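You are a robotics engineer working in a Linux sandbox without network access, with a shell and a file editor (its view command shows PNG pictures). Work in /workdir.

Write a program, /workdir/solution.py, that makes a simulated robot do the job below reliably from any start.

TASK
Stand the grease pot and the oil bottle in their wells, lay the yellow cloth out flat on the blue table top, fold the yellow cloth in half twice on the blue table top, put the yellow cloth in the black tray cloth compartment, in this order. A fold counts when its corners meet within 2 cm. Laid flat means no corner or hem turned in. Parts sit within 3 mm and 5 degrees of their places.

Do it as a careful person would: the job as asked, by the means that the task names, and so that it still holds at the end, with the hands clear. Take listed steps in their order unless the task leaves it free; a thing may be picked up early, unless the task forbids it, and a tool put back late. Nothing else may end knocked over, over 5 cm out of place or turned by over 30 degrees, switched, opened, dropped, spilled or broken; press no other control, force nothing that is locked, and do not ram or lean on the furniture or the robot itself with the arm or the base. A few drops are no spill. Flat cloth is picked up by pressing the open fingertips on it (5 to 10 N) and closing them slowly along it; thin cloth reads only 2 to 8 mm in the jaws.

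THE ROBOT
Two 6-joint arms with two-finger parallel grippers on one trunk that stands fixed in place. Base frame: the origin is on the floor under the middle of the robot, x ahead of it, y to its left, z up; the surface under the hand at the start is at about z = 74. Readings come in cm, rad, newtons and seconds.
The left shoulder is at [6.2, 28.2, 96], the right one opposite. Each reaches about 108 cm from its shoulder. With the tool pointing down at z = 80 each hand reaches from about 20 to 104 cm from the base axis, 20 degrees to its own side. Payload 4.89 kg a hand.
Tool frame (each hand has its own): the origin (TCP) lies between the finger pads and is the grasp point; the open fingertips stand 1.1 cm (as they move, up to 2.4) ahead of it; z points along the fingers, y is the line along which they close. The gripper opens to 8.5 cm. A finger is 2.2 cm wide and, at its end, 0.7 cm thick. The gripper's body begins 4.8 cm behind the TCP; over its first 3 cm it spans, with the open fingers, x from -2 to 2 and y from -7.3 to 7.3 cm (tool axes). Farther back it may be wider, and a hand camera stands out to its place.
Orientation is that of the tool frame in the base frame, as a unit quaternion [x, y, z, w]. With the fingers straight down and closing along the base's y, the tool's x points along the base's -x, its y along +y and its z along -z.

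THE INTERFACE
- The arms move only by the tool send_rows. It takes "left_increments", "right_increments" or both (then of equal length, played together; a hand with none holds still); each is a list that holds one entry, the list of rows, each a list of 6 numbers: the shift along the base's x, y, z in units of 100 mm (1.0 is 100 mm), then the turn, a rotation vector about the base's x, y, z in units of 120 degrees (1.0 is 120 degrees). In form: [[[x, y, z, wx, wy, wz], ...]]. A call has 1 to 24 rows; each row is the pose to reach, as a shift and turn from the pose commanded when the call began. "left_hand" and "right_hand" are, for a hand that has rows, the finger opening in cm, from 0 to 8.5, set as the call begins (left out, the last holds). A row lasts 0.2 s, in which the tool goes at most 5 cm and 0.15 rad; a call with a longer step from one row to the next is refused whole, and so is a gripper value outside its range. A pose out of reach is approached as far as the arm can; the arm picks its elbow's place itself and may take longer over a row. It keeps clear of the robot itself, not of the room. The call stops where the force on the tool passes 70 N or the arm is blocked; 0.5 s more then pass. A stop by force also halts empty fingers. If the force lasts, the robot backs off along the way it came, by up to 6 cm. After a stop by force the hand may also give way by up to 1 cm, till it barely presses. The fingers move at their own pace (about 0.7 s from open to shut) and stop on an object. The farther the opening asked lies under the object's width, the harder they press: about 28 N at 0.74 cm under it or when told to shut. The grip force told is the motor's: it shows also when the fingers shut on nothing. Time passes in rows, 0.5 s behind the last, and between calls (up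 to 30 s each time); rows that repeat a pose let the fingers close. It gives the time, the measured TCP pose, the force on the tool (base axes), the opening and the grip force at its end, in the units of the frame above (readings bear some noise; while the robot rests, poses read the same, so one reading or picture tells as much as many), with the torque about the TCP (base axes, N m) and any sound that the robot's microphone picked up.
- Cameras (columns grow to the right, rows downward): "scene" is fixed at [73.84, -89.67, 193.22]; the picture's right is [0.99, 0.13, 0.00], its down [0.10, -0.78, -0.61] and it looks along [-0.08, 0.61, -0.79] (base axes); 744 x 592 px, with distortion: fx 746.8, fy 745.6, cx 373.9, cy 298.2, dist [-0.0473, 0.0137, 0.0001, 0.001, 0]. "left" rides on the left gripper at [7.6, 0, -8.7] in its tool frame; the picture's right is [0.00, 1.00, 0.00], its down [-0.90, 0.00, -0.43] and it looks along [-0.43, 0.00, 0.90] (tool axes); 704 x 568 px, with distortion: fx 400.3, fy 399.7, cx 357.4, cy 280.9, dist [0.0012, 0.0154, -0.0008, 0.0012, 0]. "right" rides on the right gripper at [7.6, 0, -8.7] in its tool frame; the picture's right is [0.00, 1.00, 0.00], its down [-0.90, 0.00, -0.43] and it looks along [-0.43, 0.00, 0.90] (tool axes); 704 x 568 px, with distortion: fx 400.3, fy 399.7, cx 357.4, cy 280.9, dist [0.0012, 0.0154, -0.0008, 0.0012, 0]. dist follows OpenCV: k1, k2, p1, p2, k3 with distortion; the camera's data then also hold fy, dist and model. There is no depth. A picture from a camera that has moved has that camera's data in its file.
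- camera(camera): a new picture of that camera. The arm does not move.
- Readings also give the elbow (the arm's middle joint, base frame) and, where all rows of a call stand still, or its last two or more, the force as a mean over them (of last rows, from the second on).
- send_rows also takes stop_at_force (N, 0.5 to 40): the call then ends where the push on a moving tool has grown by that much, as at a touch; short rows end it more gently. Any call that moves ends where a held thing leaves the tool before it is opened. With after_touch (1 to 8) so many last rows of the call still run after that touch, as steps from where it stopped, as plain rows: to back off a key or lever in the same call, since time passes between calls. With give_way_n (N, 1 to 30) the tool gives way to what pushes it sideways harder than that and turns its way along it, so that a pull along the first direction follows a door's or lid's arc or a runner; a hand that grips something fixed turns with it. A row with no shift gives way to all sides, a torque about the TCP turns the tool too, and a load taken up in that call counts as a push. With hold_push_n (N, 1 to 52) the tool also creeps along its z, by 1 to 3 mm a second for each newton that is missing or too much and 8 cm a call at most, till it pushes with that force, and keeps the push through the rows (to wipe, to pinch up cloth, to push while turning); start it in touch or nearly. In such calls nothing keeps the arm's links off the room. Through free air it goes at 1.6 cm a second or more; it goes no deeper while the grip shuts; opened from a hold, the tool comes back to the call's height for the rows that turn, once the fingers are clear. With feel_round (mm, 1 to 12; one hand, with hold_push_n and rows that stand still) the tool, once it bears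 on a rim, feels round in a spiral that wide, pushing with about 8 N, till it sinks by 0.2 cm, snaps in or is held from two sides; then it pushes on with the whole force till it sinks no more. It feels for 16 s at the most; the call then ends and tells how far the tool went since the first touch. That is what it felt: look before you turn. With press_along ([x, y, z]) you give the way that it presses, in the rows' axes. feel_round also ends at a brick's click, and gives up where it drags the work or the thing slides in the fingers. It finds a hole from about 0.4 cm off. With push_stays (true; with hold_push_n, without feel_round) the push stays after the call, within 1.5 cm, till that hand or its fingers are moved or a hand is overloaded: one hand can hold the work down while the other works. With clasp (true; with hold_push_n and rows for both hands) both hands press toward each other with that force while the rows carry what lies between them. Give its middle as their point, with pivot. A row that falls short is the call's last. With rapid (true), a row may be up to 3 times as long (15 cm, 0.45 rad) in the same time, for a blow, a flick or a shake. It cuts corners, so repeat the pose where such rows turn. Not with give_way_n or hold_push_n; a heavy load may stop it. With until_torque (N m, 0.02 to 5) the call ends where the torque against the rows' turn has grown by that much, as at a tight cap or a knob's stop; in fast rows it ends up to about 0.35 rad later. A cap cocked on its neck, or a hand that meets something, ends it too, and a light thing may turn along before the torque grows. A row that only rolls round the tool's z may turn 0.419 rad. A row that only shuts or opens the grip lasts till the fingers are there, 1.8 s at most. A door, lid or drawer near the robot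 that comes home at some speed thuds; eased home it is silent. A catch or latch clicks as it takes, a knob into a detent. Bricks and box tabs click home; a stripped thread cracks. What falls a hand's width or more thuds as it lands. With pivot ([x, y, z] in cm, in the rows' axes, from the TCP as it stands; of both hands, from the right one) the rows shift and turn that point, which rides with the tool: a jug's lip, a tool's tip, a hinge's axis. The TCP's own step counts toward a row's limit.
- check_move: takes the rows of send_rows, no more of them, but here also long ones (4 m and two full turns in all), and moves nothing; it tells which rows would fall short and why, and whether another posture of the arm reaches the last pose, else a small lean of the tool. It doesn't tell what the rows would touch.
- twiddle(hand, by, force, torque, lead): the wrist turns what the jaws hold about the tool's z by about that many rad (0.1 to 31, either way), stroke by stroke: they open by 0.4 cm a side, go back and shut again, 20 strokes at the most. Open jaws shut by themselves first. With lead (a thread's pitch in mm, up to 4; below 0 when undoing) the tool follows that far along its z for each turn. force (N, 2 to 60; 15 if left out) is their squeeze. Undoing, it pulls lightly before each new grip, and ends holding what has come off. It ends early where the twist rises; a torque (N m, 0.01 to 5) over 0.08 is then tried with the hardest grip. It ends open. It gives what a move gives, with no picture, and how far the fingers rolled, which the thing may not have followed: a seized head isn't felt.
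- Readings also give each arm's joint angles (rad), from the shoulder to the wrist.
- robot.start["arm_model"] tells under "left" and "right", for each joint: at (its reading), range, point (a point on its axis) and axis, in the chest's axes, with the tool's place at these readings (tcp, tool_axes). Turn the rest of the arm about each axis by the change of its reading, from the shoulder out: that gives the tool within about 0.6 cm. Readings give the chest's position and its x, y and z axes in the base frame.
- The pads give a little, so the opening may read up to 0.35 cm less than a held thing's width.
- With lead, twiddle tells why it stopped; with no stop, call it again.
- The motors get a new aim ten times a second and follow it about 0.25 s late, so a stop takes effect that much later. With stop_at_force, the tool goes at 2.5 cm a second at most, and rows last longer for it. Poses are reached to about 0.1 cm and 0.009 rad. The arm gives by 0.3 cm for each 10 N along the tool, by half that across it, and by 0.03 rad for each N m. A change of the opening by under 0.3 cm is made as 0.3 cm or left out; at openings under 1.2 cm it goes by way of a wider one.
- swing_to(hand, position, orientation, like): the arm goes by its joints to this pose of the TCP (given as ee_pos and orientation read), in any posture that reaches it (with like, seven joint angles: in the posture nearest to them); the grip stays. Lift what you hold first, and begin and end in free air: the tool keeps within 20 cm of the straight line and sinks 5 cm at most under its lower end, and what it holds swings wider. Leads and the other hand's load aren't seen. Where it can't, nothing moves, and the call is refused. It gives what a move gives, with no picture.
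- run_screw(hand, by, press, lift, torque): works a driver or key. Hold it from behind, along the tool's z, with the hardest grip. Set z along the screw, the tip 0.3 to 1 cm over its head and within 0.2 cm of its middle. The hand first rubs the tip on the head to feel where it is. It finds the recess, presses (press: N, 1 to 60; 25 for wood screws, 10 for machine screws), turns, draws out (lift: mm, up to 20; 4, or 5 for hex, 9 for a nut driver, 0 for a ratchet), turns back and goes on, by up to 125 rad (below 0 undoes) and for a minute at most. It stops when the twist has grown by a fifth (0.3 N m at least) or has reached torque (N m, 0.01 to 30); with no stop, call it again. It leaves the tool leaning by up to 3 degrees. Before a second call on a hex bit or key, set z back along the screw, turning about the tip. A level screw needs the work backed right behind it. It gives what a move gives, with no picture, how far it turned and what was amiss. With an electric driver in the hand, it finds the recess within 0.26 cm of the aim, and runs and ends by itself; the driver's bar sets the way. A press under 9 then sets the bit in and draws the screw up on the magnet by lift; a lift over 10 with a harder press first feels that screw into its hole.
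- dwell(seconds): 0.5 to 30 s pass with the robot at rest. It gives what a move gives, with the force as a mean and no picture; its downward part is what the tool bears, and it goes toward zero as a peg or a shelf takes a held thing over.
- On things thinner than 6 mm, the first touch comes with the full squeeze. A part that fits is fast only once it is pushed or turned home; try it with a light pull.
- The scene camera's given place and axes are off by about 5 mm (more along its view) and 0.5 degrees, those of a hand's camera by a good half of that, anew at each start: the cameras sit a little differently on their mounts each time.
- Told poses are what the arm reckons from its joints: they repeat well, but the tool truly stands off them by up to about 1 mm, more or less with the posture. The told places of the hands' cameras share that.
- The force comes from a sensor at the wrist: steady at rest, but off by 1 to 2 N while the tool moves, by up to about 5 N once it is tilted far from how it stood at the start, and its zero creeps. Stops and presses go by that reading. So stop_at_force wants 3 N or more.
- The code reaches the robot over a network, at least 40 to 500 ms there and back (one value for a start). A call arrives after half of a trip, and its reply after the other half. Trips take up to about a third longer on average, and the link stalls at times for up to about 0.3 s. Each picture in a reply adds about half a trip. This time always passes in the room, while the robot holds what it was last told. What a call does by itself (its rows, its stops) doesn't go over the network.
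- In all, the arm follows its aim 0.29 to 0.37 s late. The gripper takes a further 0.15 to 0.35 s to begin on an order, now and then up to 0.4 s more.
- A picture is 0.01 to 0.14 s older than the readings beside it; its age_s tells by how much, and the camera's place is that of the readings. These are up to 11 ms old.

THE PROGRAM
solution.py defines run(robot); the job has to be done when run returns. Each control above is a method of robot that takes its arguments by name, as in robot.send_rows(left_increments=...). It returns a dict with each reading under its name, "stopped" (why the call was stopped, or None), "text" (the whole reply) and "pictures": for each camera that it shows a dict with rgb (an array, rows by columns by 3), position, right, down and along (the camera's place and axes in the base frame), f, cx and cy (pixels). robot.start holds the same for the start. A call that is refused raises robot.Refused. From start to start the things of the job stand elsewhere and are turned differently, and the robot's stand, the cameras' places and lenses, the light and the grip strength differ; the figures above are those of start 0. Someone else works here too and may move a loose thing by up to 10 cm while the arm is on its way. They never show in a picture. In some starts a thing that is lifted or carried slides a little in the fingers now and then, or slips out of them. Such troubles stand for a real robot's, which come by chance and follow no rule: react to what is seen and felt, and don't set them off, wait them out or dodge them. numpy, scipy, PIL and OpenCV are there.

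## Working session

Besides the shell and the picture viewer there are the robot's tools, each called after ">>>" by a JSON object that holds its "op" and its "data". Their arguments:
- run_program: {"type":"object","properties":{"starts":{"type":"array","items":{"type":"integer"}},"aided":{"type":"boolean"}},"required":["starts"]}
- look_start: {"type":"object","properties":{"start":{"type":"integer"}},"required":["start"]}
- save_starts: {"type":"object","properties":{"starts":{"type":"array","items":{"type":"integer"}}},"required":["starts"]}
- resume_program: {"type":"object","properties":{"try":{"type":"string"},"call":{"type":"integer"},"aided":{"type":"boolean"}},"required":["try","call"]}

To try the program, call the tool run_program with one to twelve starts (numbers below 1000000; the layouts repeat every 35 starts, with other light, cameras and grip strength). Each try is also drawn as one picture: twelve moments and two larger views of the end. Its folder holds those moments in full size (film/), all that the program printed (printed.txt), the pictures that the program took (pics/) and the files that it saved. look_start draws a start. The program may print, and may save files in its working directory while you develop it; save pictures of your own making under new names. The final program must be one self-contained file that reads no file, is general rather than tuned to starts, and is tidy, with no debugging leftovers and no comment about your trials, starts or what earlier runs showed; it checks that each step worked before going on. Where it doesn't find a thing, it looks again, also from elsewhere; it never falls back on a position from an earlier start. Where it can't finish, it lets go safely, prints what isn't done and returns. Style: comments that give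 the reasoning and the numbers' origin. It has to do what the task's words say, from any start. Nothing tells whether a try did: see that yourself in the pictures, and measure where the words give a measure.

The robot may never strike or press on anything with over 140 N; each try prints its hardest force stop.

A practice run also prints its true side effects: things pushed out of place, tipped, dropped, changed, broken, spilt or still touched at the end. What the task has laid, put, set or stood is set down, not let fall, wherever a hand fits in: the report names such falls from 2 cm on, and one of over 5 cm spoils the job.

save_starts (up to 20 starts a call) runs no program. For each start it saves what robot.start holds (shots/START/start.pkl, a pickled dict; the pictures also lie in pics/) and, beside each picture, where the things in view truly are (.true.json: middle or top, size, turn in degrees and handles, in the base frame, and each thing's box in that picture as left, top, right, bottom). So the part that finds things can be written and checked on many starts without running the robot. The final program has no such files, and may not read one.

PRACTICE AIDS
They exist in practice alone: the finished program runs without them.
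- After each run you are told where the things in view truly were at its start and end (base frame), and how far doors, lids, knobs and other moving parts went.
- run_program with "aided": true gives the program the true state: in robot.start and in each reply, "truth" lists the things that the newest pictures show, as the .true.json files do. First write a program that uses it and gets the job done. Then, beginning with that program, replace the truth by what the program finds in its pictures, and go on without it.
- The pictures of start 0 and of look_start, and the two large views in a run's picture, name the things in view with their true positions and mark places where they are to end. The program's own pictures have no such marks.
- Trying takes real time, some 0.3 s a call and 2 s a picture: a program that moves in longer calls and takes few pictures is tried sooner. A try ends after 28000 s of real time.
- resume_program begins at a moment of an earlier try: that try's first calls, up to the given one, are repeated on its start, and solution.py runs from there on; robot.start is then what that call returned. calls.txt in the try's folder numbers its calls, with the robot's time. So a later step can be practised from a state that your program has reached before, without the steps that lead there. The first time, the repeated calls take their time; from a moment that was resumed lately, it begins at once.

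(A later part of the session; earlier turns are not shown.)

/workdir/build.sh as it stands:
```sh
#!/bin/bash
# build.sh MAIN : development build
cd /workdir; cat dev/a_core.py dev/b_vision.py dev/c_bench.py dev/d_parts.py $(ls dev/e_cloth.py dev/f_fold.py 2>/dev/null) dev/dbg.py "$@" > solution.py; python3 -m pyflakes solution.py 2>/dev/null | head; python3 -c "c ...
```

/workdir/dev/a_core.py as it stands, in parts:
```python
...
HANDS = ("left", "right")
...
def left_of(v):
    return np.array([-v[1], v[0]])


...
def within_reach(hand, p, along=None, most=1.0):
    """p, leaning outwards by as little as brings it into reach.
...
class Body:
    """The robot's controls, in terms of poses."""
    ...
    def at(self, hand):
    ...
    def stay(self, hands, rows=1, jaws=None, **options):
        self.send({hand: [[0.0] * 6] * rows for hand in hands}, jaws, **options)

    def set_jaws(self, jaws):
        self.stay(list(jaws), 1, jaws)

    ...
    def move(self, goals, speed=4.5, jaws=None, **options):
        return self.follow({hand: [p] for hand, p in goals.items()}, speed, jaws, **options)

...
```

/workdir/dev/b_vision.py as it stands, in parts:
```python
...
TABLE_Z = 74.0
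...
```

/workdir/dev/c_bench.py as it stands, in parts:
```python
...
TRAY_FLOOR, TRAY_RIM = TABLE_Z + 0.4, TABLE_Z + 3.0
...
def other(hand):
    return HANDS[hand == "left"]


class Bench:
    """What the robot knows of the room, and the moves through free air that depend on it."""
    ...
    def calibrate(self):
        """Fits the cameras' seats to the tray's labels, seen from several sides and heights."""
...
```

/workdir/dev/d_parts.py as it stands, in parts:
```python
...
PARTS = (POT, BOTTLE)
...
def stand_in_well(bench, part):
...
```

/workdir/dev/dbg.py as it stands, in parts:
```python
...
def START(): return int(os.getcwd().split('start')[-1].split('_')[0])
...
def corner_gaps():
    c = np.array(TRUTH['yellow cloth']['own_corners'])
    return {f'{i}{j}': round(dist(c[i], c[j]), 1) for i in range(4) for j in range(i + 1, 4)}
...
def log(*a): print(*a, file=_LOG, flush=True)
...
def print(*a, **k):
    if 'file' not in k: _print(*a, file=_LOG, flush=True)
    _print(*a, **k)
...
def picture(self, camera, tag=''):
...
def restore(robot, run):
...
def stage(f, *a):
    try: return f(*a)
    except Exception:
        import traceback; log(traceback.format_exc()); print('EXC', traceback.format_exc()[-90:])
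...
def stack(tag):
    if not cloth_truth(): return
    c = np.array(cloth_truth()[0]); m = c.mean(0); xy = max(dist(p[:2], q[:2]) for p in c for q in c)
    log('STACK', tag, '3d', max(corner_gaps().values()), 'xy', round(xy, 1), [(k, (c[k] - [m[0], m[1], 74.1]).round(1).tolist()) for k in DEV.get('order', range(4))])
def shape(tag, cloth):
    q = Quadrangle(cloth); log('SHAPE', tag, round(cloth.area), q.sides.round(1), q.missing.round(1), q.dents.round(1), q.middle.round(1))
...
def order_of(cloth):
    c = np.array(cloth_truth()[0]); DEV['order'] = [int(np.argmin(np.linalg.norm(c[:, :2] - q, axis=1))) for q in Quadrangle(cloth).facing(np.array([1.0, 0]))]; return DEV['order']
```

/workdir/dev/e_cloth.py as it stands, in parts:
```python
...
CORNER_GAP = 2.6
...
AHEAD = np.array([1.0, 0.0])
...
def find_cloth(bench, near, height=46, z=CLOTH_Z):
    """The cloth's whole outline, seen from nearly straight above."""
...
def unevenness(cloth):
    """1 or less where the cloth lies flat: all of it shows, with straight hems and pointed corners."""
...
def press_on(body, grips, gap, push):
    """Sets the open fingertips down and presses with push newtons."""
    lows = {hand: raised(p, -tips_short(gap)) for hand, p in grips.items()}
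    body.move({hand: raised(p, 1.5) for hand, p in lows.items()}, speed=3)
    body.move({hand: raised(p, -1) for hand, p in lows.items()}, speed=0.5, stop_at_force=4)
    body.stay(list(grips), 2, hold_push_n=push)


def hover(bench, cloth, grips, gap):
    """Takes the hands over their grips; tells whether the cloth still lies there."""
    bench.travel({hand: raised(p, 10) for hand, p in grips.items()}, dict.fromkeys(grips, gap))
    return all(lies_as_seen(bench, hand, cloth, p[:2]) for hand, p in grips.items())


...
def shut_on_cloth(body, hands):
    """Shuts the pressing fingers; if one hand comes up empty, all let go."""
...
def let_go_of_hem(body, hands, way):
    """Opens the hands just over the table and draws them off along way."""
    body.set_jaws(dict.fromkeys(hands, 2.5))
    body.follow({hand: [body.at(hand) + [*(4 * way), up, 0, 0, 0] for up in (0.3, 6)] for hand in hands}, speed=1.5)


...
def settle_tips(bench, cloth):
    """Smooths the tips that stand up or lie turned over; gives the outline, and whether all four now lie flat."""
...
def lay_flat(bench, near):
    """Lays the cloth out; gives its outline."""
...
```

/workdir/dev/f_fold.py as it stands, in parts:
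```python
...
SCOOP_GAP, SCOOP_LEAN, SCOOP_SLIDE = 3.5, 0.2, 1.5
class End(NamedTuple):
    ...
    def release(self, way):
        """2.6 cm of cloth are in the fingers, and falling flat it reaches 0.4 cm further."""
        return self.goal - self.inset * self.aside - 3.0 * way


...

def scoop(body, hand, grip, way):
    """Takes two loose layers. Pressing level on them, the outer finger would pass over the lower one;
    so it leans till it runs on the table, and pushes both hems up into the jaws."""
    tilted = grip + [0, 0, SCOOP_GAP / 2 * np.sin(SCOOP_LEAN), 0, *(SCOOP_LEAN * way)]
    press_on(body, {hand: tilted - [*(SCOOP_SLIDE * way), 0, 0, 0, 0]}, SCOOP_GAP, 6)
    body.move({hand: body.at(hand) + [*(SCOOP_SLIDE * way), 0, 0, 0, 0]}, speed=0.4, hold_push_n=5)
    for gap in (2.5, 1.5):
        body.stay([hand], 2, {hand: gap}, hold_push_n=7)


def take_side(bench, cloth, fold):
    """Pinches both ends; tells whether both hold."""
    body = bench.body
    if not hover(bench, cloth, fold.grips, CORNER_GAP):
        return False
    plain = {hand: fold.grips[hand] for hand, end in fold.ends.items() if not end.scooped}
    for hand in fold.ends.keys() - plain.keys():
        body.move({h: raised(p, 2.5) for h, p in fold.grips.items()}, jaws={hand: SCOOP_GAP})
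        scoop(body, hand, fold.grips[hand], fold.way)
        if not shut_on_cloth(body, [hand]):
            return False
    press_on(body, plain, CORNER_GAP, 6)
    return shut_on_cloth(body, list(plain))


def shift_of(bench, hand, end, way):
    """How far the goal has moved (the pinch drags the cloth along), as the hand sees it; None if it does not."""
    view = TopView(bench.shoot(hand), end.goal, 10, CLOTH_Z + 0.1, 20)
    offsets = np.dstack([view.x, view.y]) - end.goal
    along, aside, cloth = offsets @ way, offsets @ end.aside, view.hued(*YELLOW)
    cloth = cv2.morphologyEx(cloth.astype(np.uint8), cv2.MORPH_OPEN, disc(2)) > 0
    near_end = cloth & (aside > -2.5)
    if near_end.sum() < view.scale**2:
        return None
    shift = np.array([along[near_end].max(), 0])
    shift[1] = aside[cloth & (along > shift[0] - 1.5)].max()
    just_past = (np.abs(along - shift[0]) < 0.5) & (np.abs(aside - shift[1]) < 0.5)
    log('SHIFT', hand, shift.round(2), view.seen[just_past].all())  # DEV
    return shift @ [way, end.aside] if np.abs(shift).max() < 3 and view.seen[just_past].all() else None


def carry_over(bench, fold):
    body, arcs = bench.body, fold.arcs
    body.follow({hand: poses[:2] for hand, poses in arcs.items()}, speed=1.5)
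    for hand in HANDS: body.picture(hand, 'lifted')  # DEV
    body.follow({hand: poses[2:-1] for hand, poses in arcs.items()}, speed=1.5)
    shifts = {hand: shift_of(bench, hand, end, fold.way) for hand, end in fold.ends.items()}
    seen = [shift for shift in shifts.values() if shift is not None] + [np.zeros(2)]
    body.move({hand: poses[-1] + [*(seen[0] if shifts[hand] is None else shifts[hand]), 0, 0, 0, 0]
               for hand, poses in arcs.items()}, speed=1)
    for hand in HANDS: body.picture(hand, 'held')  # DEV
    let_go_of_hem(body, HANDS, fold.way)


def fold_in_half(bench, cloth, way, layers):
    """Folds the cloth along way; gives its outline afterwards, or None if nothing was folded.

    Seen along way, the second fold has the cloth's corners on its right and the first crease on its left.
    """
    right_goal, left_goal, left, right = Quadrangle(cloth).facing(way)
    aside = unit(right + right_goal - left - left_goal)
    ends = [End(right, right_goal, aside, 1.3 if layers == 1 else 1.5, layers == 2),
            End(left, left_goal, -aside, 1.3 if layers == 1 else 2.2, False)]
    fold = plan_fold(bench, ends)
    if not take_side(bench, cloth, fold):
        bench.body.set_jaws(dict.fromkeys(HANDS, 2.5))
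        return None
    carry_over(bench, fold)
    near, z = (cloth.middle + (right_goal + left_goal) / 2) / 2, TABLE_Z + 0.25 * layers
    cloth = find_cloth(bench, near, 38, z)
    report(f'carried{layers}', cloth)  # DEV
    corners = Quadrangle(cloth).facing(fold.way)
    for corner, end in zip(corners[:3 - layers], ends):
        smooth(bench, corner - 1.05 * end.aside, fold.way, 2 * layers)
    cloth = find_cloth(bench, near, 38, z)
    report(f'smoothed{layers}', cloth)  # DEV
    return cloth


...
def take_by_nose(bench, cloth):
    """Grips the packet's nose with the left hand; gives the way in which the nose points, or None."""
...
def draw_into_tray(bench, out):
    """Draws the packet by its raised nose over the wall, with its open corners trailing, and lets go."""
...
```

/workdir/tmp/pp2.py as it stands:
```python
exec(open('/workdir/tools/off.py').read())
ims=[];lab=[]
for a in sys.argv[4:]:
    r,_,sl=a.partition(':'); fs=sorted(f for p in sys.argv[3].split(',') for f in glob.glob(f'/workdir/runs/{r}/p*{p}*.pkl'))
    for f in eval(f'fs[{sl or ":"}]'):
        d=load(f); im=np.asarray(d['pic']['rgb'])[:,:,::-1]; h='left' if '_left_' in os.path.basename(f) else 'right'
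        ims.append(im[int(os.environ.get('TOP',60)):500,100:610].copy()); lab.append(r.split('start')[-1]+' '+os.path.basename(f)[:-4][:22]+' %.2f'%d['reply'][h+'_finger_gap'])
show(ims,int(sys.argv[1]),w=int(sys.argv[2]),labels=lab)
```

```bash
cd /workdir; cat > dev/t_all.py <<'E'
def main(robot):
    bench = Bench(Body(robot)); DEV['bench'] = bench
    bench.calibrate()
    for part in PARTS: stand_in_well(bench, part)
    log('PARTS DONE')
    cloth = lay_flat(bench, (bench.low + bench.high) / 2 + [-5, -3]); log('FLAT DONE'); order_of(cloth)
    for layers, way in ((1, -AHEAD), (2, -left_of(AHEAD))):
        for _ in range(3):
            folded = fold_in_half(bench, cloth, way, layers)
            if folded is not None: break
            cloth = find_cloth(bench, cloth.middle)
        cloth = folded
    if max(corner_gaps().values()) > 6: return
    out = take_by_nose(bench, cloth); draw_into_tray(bench, out)
    cloth = find_cloth(bench, bench.tray.origin, 28, TRAY_FLOOR + 0.5); shape('end', cloth); stack('end')
    log('IN TRAY', ((cloth.outline - bench.tray.origin) @ bench.tray.axes.T).min(0).round(1), ((cloth.outline - bench.tray.origin) @ bench.tray.axes.T).max(0).round(1))
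def run(robot): stage(main, robot)
E
cat > dev/r11.py <<'E'
def main(robot):
    bench = restore(robot, f'030_start{START()}'); bench.posts = {}
    cloth = find_cloth(bench, np.array([59, -12.])); cloth, flat = settle_tips(bench, cloth); print(flat, unevenness(cloth)); order_of(cloth)
    for layers, way in ((1, -AHEAD), (2, -left_of(AHEAD))):
        cloth = fold_in_half(bench, cloth, way, layers)
def run(robot): stage(main, robot)
E
./build.sh dev/r11.py
```

```text
(no output)
```

>>> {"op": "resume_program", "data": {"try": "039_start807", "call": 70, "aided": true}}

```text
start 807: the program ran to its end; ended at 324 s after 121 calls; force stops 0; side effects: kit cloth is still touched; picture: runs/050_start807/film.png
truly, at the start (base frame, cm): grease pot middle [66.8, 8.3, 76.7], turned 87.0 degrees; oil bottle middle [67.5, 16.1, 78.2], turned 106.0 degrees; yellow cloth middle [50.1, -7.8, 75.9], its own corners [[59.5, -8.3, 74.1], [49.8, -6.9, 74.1], [48.3, 2.7, 75.3], [47.6, -21.0, 74.1]], 27% lying open; blue table top top [54.8, -1.3, 74.0], turned 90.0 degrees; black tray cloth compartment top [42.0, 22.2, 74.4], turned 90.0 degrees; thumb nut middle [64.0, -48.5, 76.3], turned -90.0 degrees; copper choke middle [56.5, -48.5, 75.8], turned -90.0 degrees; black tray middle [38.8, 22.2, 75.5], turned -90.0 degrees; thumb nut middle [64.0, -54.5, 76.3], turned -90.0 degrees; copper choke middle [49.5, -48.5, 75.8], turned -90.0 degrees; motor brush middle [56.5, -54.7, 75.7], turned -90.0 degrees
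truly, at the end (base frame, cm): grease pot middle [66.8, 8.3, 76.7], turned 87.0 degrees; oil bottle middle [67.5, 16.1, 78.2], turned 106.0 degrees; yellow cloth middle [51.4, -11.0, 74.3], its own corners [[44.3, -26.3, 75.0], [44.4, 2.7, 74.9], [44.0, 2.1, 74.1], [43.9, -26.4, 74.1]], 48% lying open; blue table top top [54.8, -1.3, 74.0], turned 90.0 degrees; black tray cloth compartment top [42.0, 22.2, 74.4], turned 90.0 degrees; black tray middle [38.8, 22.2, 75.5], turned -90.0 degrees
True 0.5813544137137278
```

```bash
cd /workdir; grep -v "^   #" runs/050_start807/log.txt | grep -v "hardest press" | cut -c1-200; tail -22 runs/050_start807/log.txt | grep "^   #" | cut -c1-250; python3 tmp/pp2.py 6 330 lifted,shift_of,held,fold_in_half-main 050_start807
```

```text
TIP 0 1.08 1.41 0:1.0/1.6
TIP 1 1.17 1.24 1:1.3/1.4
TIP 2 0.8 0.11 2:1.4/0.0
TIP 3 0.6 0.0 3:0.8/0.0
TIP 0 0.39 0.55 0:0.4/0.6
TIP 1 0.53 0.67 1:0.3/0.7
TIP 2 0.31 0.22 2:0.5/0.1
TIP 3 0.1 0.0 3:0.2/0.0
QUAD 987 [31.1 31.7 31.3 31.5] [0.1 0.1 0.  0.4] [0.2 0.1 0.2 0.1] shear -0.5 3:0.1/0.0 0:0.4/0.6 1:0.3/0.7 2:0.5/0.1
True 0.5813544137137278
FOLD plan ('left', 'right') 0.2 [[-1.59, 0.0, 0.0], [1.55, 0.0, 0.0]] [[0.2, -0.0], [0.2, -0.0]]
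PINCH [(0.16, 36.3), (0.26, 29.1)]
SHIFT left [-0.55 -0.24] True
SHIFT right [-0.51  0.1 ] True
SHAPE carried1 505 [15.4 31.9 16.3 31.9] [0.2 0.  0.1 0.7] [0.1 0.1 0.4 0.2] [ 51.4 -11.7]
FOLD1 carried1 T-B [1.  0.  0.7] [1.3 0.1 1.6] z [0.1 0. ]
SHAPE smoothed1 500 [15.3 32.  16.2 31.6] [0.2 0.2 0.2 0.7] [0.1 0.1 0.3 0.2] [ 51.3 -11.8]
FOLD1 smoothed1 T-B [ 0.6 -0.2  0.4] [0.2 0.  0.8] z [0. 0.]
FOLD plan ('right', 'left') 0.6 [[-0.01, 0.0, 0.0], [-3.15, -0.3, 0.01]] [[0.0, 0.6], [-0.03, 0.25]]
PINCH [(0.64, 16.7)]
PINCH [(0.0, 26.0)]
   #101 [  295] t=288.1 n=1   l [34.89, 52.03, 111.95, 0.3, -0.0, 0.0] F[0.0, -0.5, 0.1] g3.58/0.1 
   #102 [  297] t=290.9 n=10   r [34.97, -51.93, 111.93, -0.3, 0.01, 0.01] F[0.0, -0.5, 0.9] g8.51/0.0 
   #103 [  301] t=294.4 n=14 {'right': 2.6, 'left': 2.6}  r [39.9, -24.76, 98.76, -0.15, -0.01, -0.0] F[-0.4, -0.8, 0.2] g2.62/0.0 | l [46.31, 26.94, 98.74, -1.45, -0.16, 0.01] F[-0.5, 0.5, 0.4] g2.59/0.0 
   #104 [  304] t=298.1 n=14 {'right': 2.6, 'left': 2.6}  r [44.81, 1.54, 84.0, -0.01, 0.0, -0.0] F[0.1, -0.9, 0.5] g2.62/0.1 | l [57.26, 2.81, 84.34, -3.15, -0.3, 0.01] F[-0.8, 0.1, 0.3] g2.59/0.0 
   #105 PIC right lies_as_seen-<genexpr>-hover ([[43.8, -27.3, 74.9], [44.5, 3.9, 74.5], [43.9, 4.1, 74.1], [43.6, -27.3, 74.1]], 0.5, 75.3)
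   #106 PIC left lies_as_seen-<genexpr>-hover ([[43.8, -27.3, 74.9], [44.5, 3.9, 74.5], [43.9, 4.1, 74.1], [43.6, -27.3, 74.1]], 0.5, 75.3)
   #107 [  308] t=300.3 n=2 {'right': 3.5}  r [44.71, 1.5, 76.51, -0.01, 0.0, 0.0] F[-0.1, -1.2, 1.5] g3.55/0.0 | l [57.36, 2.8, 76.82, -3.15, -0.3, 0.01] F[-0.6, -0.3, 0.1] g2.59/0.0 
   #108 [  309] t=301.4 n=2   r [44.76, 3.11, 75.74, -0.01, 0.0, -0.2] F[-0.4, -1.4, 0.7] g3.55/0.1 
   #109 [  312] t=303.2 n=6  {'stop_at_force': 4} r [44.73, 3.09, 74.28, -0.01, -0.0, -0.2] F[-0.3, -1.3, 1.5] g3.55/0.0 stopped in row 6 (right hand): the force on the tool changed by as much as was asked; the commanded pose now l
   #110 [  315] t=304.3 n=2  {'hold_push_n': 6} r [44.73, 3.08, 74.26, -0.01, -0.0, -0.2] F[-0.8, 0.1, 5.6] g3.55/0.3 
   #111 [  319] t=305.9 n=4  {'hold_push_n': 5} r [44.77, 1.57, 74.29, -0.01, -0.0, -0.2] F[-0.5, 0.6, 3.0] g3.58/1.3 
   #112 [  325] t=307.4 n=2 {'right': 2.5} {'hold_push_n': 7} r [44.78, 1.62, 74.26, -0.0, -0.0, -0.2] F[-1.9, 2.1, 6.0] g2.37/1.6 
   #113 [  331] t=309.1 n=2 {'right': 1.5} {'hold_push_n': 7} r [44.74, 1.55, 74.19, -0.01, -0.0, -0.2] F[-0.3, -0.4, 7.2] g1.34/0.1 
   #114 [  349] t=314.9 n=1 {'right': 0}  r [44.79, 1.46, 74.23, -0.01, -0.0, -0.2] F[-0.7, -2.0, 8.7] g0.64/16.7 
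   #115 [  352] t=315.8 n=1   l [57.3, 2.77, 75.77, -3.15, -0.3, 0.01] F[-0.6, -0.2, 0.3] g2.59/0.0 
   #116 [  358] t=317.5 n=6  {'stop_at_force': 4} l [57.27, 2.78, 74.41, -3.15, -0.3, 0.01] F[-0.7, 0.0, 1.7] g2.62/0.3 stopped in row 5 (left hand): the force on the tool changed by as much as was asked; the commanded pose now li
   #117 [  365] t=318.7 n=2  {'hold_push_n': 6} l [57.26, 2.77, 74.38, -3.15, -0.3, 0.01] F[0.1, 1.4, 7.4] g2.62/0.9 
   #118 [  372] t=320.2 n=1 {'left': 0}  l [57.32, 2.78, 74.4, -3.15, -0.3, 0.0] F[-0.7, 1.0, 6.3] g0.0/26.0 
   #119 [  380] t=322.2 n=1 {'left': 2.5}  l [57.31, 2.78, 74.41, -3.15, -0.3, 0.0] F[-0.5, -0.4, 0.6] g2.5/0.1 
   #120 [  387] t=324.1 n=1 {'left': 2.5, 'right': 2.5}  l [57.32, 2.78, 74.41, -3.15, -0.3, 0.0] F[-0.6, 0.0, 0.5] g2.5/0.1 | r [44.76, 1.35, 74.44, -0.01, 0.0, -0.21] F[0.1, -0.3, 0.5] g2.43/0.1 
```

View /workdir/tmp/m.jpg

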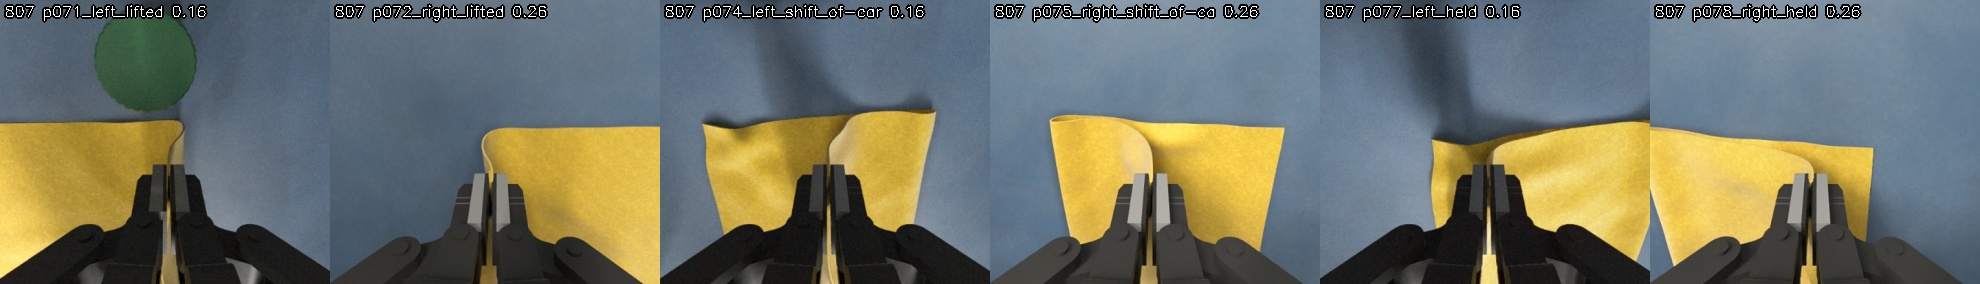

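```bash
cd /workdir; python3 - <<'E'
s=open('dev/f_fold.py').read()
a=s.index('def scoop(body'); b=s.index('def shift_of')
s=s[:a]+'''def take_side(bench, cloth, fold):
    """Pinches both ends; tells whether both hold.

    Pressing level on two loose layers, the outer finger would pass over the
    lower one. So that hand leans till this finger runs on the table, and scoops
    both hems up into its jaws, while the other hand pins the cloth.
    """
    body, grips = bench.body, dict(fold.grips)
    if not hover(bench, cloth, grips, CORNER_GAP):
        return False
    scooping, slide = [hand for hand in HANDS if fold.ends[hand].scooped], np.r_[SCOOP_SLIDE * fold.way, 0, 0, 0, 0]
    for hand in scooping:
        grips[hand] = grips[hand] - slide + [0, 0, SCOOP_GAP / 2 * np.sin(SCOOP_LEAN), 0, *(SCOOP_LEAN * fold.way)]
        body.set_jaws({hand: SCOOP_GAP})
    press_on(body, grips, CORNER_GAP, 6)
    for hand in scooping:
        body.move({hand: body.at(hand) + slide, other(hand): body.at(other(hand))}, speed=0.4, hold_push_n=5)
        for gap in (2.5, 1.5):
            body.stay(HANDS, 2, {hand: gap}, hold_push_n=7)
        for h in HANDS: body.picture(h, 'scooped')  # DEV
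    return shut_on_cloth(body, HANDS)


'''+s[b:]
open('dev/f_fold.py','w').write(s)
E
cat > dev/r12.py <<'E'
def main(robot):
    bench = restore(robot, f'030_start{START()}'); bench.posts = {}; DEV['order'] = range(4)
    cloth = find_cloth(bench, np.array([51, -12.]), 38, TABLE_Z + 0.25)
    cloth = fold_in_half(bench, cloth, -left_of(AHEAD), 2); print(corner_gaps())
def run(robot): stage(main, robot)
E
./build.sh dev/r12.py; grep -n "PIC" runs/050_start807/log.txt | tail -4 | cut -c1-80; sed -n 168,172p runs/050_start807/calls.txt
```

```text
108:   #92 PIC right sm0 ([[44.9, -27.2, 75.7], [44.4, 3.9, 74.5], [43.9, 4.1, 7
116:   #100 PIC right find_cloth-fold_in_half ([[43.8, -27.3, 74.9], [44.5, 3.9,
124:   #105 PIC right lies_as_seen-<genexpr>-hover ([[43.8, -27.3, 74.9], [44.5,
125:   #106 PIC left lies_as_seen-<genexpr>-hover ([[43.8, -27.3, 74.9], [44.5, 
168 281.7 s send_rows
169 283.2 s send_rows
170 286.7 s send_rows
171 286.9 s camera
172 288.1 s send_rows
```

>>> {"op": "resume_program", "data": {"try": "050_start807", "call": 171, "aided": true}}

```text
start 807: the program ran to its end; ended at 365 s after 46 calls; force stops 0; side effects: none; picture: runs/051_start807/film.png
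truly, at the start (base frame, cm): grease pot middle [66.8, 8.3, 76.7], turned 87.0 degrees; oil bottle middle [67.5, 16.1, 78.2], turned 106.0 degrees; yellow cloth middle [50.1, -7.8, 75.9], its own corners [[59.5, -8.3, 74.1], [49.8, -6.9, 74.1], [48.3, 2.7, 75.3], [47.6, -21.0, 74.1]], 27% lying open; blue table top top [54.8, -1.3, 74.0], turned 90.0 degrees; black tray cloth compartment top [42.0, 22.2, 74.4], turned 90.0 degrees; thumb nut middle [64.0, -48.5, 76.3], turned -90.0 degrees; copper choke middle [56.5, -48.5, 75.8], turned -90.0 degrees; black tray middle [38.8, 22.2, 75.5], turned -90.0 degrees; thumb nut middle [64.0, -54.5, 76.3], turned -90.0 degrees; copper choke middle [49.5, -48.5, 75.8], turned -90.0 degrees; motor brush middle [56.5, -54.7, 75.7], turned -90.0 degrees
truly, at the end (base frame, cm): grease pot middle [66.8, 8.3, 76.7], turned 87.0 degrees; oil bottle middle [67.5, 16.1, 78.2], turned 106.0 degrees; yellow cloth middle [51.1, -19.4, 74.5], its own corners [[43.6, -26.8, 74.6], [44.3, -27.6, 75.0], [44.1, -27.4, 75.1], [43.5, -26.5, 74.1]], 26% lying open; blue table top top [54.8, -1.3, 74.0], turned 90.0 degrees; red tape gun middle [40.2, 54.4, 76.9], turned 10.0 degrees; copper choke middle [49.5, -48.5, 75.8], turned -90.0 degrees; copper choke middle [56.5, -48.5, 75.8], turned -90.0 degrees; thumb nut middle [64.0, -48.5, 76.3], turned -90.0 degrees
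{'01': 1.1, '02': 0.9, '03': 0.6, '12': 0.3, '13': 1.6, '23': 1.5}
```

```bash
cd /workdir; grep -v "^   #" runs/051_start807/log.txt | grep -v "hardest press" | cut -c1-200; python3 tmp/pp2.py 6 330 scooped,lifted,shift_of,held,fold_in_half,sm0 051_start807
```

```text
FOLD plan ('right', 'left') 0.6 [[-0.01, 0.0, 0.0], [-3.15, -0.3, 0.01]] [[0.0, 0.6], [-0.03, 0.25]]
PINCH [(0.16, 35.6), (0.32, 35.7)]
SHIFT right [-0.7   0.23] True
SHIFT left [-0.99  0.26] True
      TEXT: left hand out of reach, approached as far as the arm can: row 4 (row 4: joint 3 at its end (1 is at the shoulder); short by 1.4 cm and 0.0 rad)
      TEXT: left hand out of reach, approached as far as the arm can: row 1 (row 1: joint 3 at its end (1 is at the shoulder); short by 1.2 cm and 0.0 rad)
SHAPE carried2 252 [15.9 15.5 15.8 16.4] [0.3 0.8 0.5 0.2] [0.1 0.6 0.2 0.1] [ 51.3 -19.4]
STACK carried2 3d 2.5 xy 1.1 [(0, [-0.2, -0.3, 0.8]), (1, [0.6, 0.0, 2.0]), (2, [0.2, 0.4, 2.3]), (3, [-0.5, -0.1, 0.0])]
SHAPE smoothed2 254 [16.2 15.8 15.7 16.3] [0.2 0.7 0.3 0.2] [0.1 0.2 0.1 0.1] [ 51.3 -19.4]
STACK smoothed2 3d 1.6 xy 1.4 [(0, [-0.3, 0.3, 0.5]), (1, [0.4, -0.5, 0.9]), (2, [0.2, -0.3, 1.0]), (3, [-0.4, 0.6, 0.0])]
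{'01': 1.1, '02': 0.9, '03': 0.6, '12': 0.3, '13': 1.6, '23': 1.5}
```

View /workdir/tmp/m.jpg

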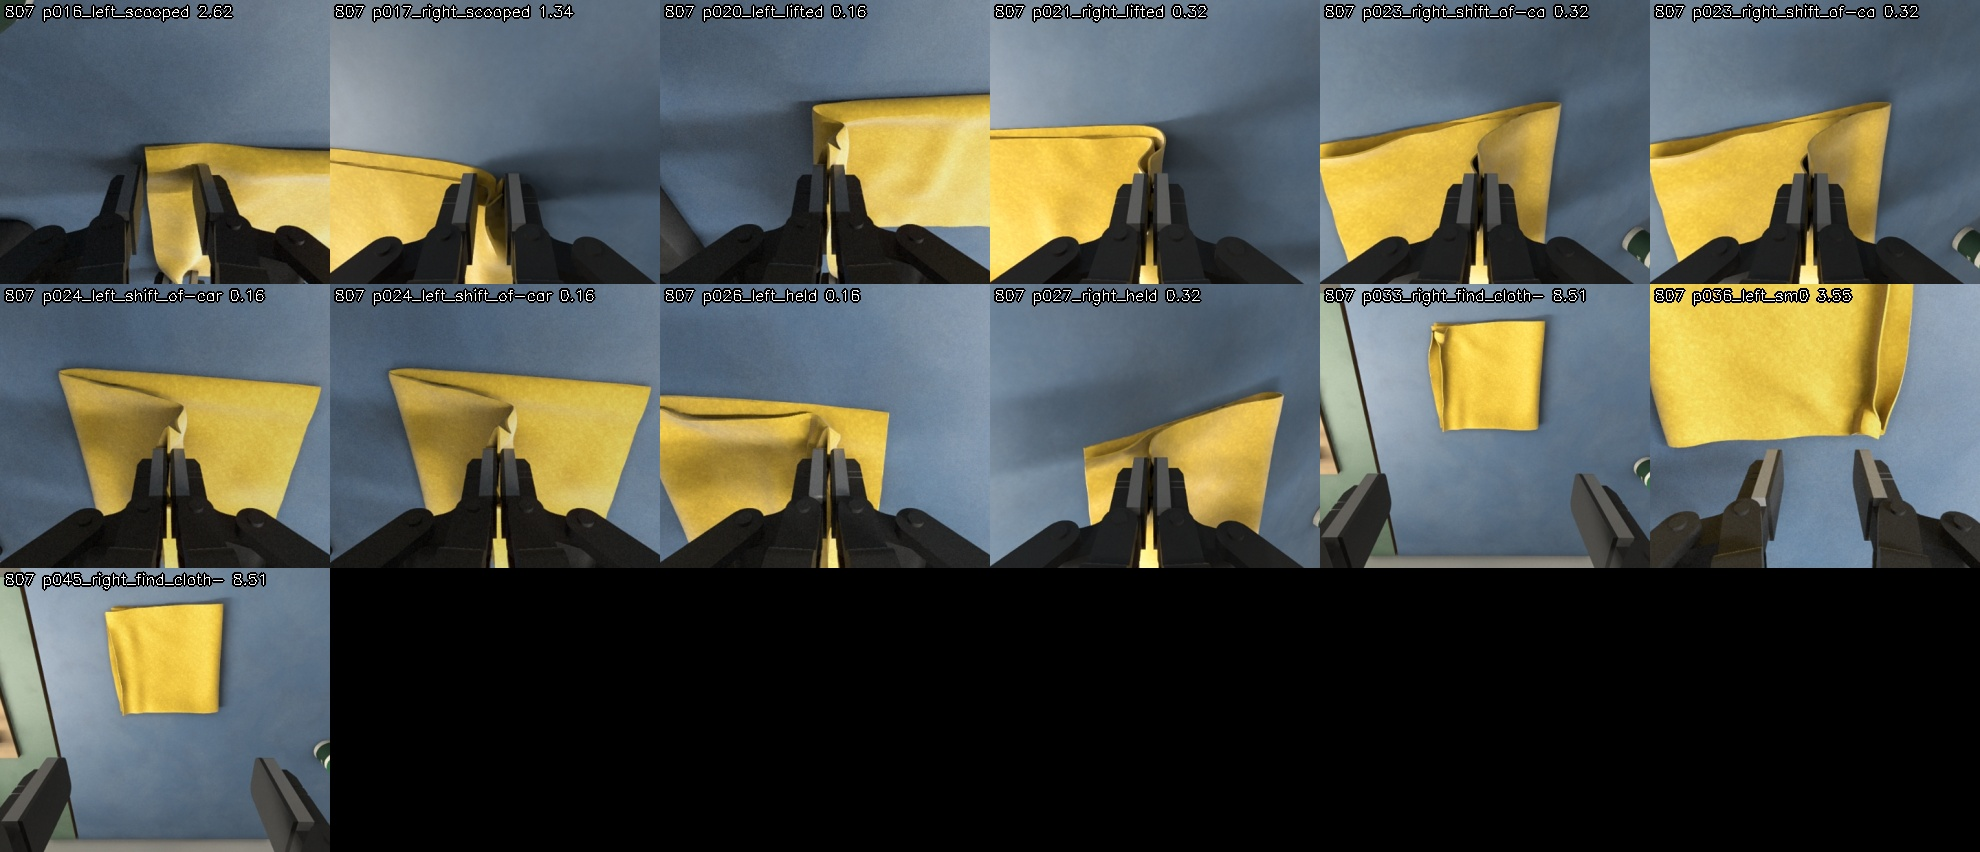

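```bash
cd /workdir; python3 - <<'E'
s=open('dev/f_fold.py').read()
s=s.replace('''        """2.6 cm of cloth are in the fingers, and falling flat it reaches 0.4 cm further."""
        return self.goal - self.inset * self.aside - 3.0 * way''','''        """A pinch holds 2.6 cm of cloth and a scoop 3.3; falling flat, it reaches 0.3 cm further."""
        return self.goal - self.inset * self.aside - (3.6 if self.scooped else 2.9) * way''')
s=s.replace('''    for corner, end in zip(corners[:3 - layers], ends):''','''    for corner, end in zip(corners, ends):''')
s=s.replace('''    body.move({hand: poses[-1] + [*(seen[0] if shifts[hand] is None else shifts[hand]), 0, 0, 0, 0]
               for hand, poses in arcs.items()}, speed=1)''','''    body.move({hand: within_reach(hand, poses[-1] + [*(seen[0] if shifts[hand] is None else shifts[hand]), 0, 0, 0, 0])
               for hand, poses in arcs.items()}, speed=1)''')
open('dev/f_fold.py','w').write(s)
s=open('dev/e_cloth.py').read()
s=s.replace("{hand: [body.at(hand) + [*(4 * way), up, 0, 0, 0] for up in (0.3, 6)] for hand in hands}","{hand: [within_reach(hand, body.at(hand) + [*(3.5 * way), up, 0, 0, 0]) for up in (0.3, 6)] for hand in hands}")
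open('dev/e_cloth.py','w').write(s)
E
./build.sh dev/t_all.py
```

```text
(no output)
```

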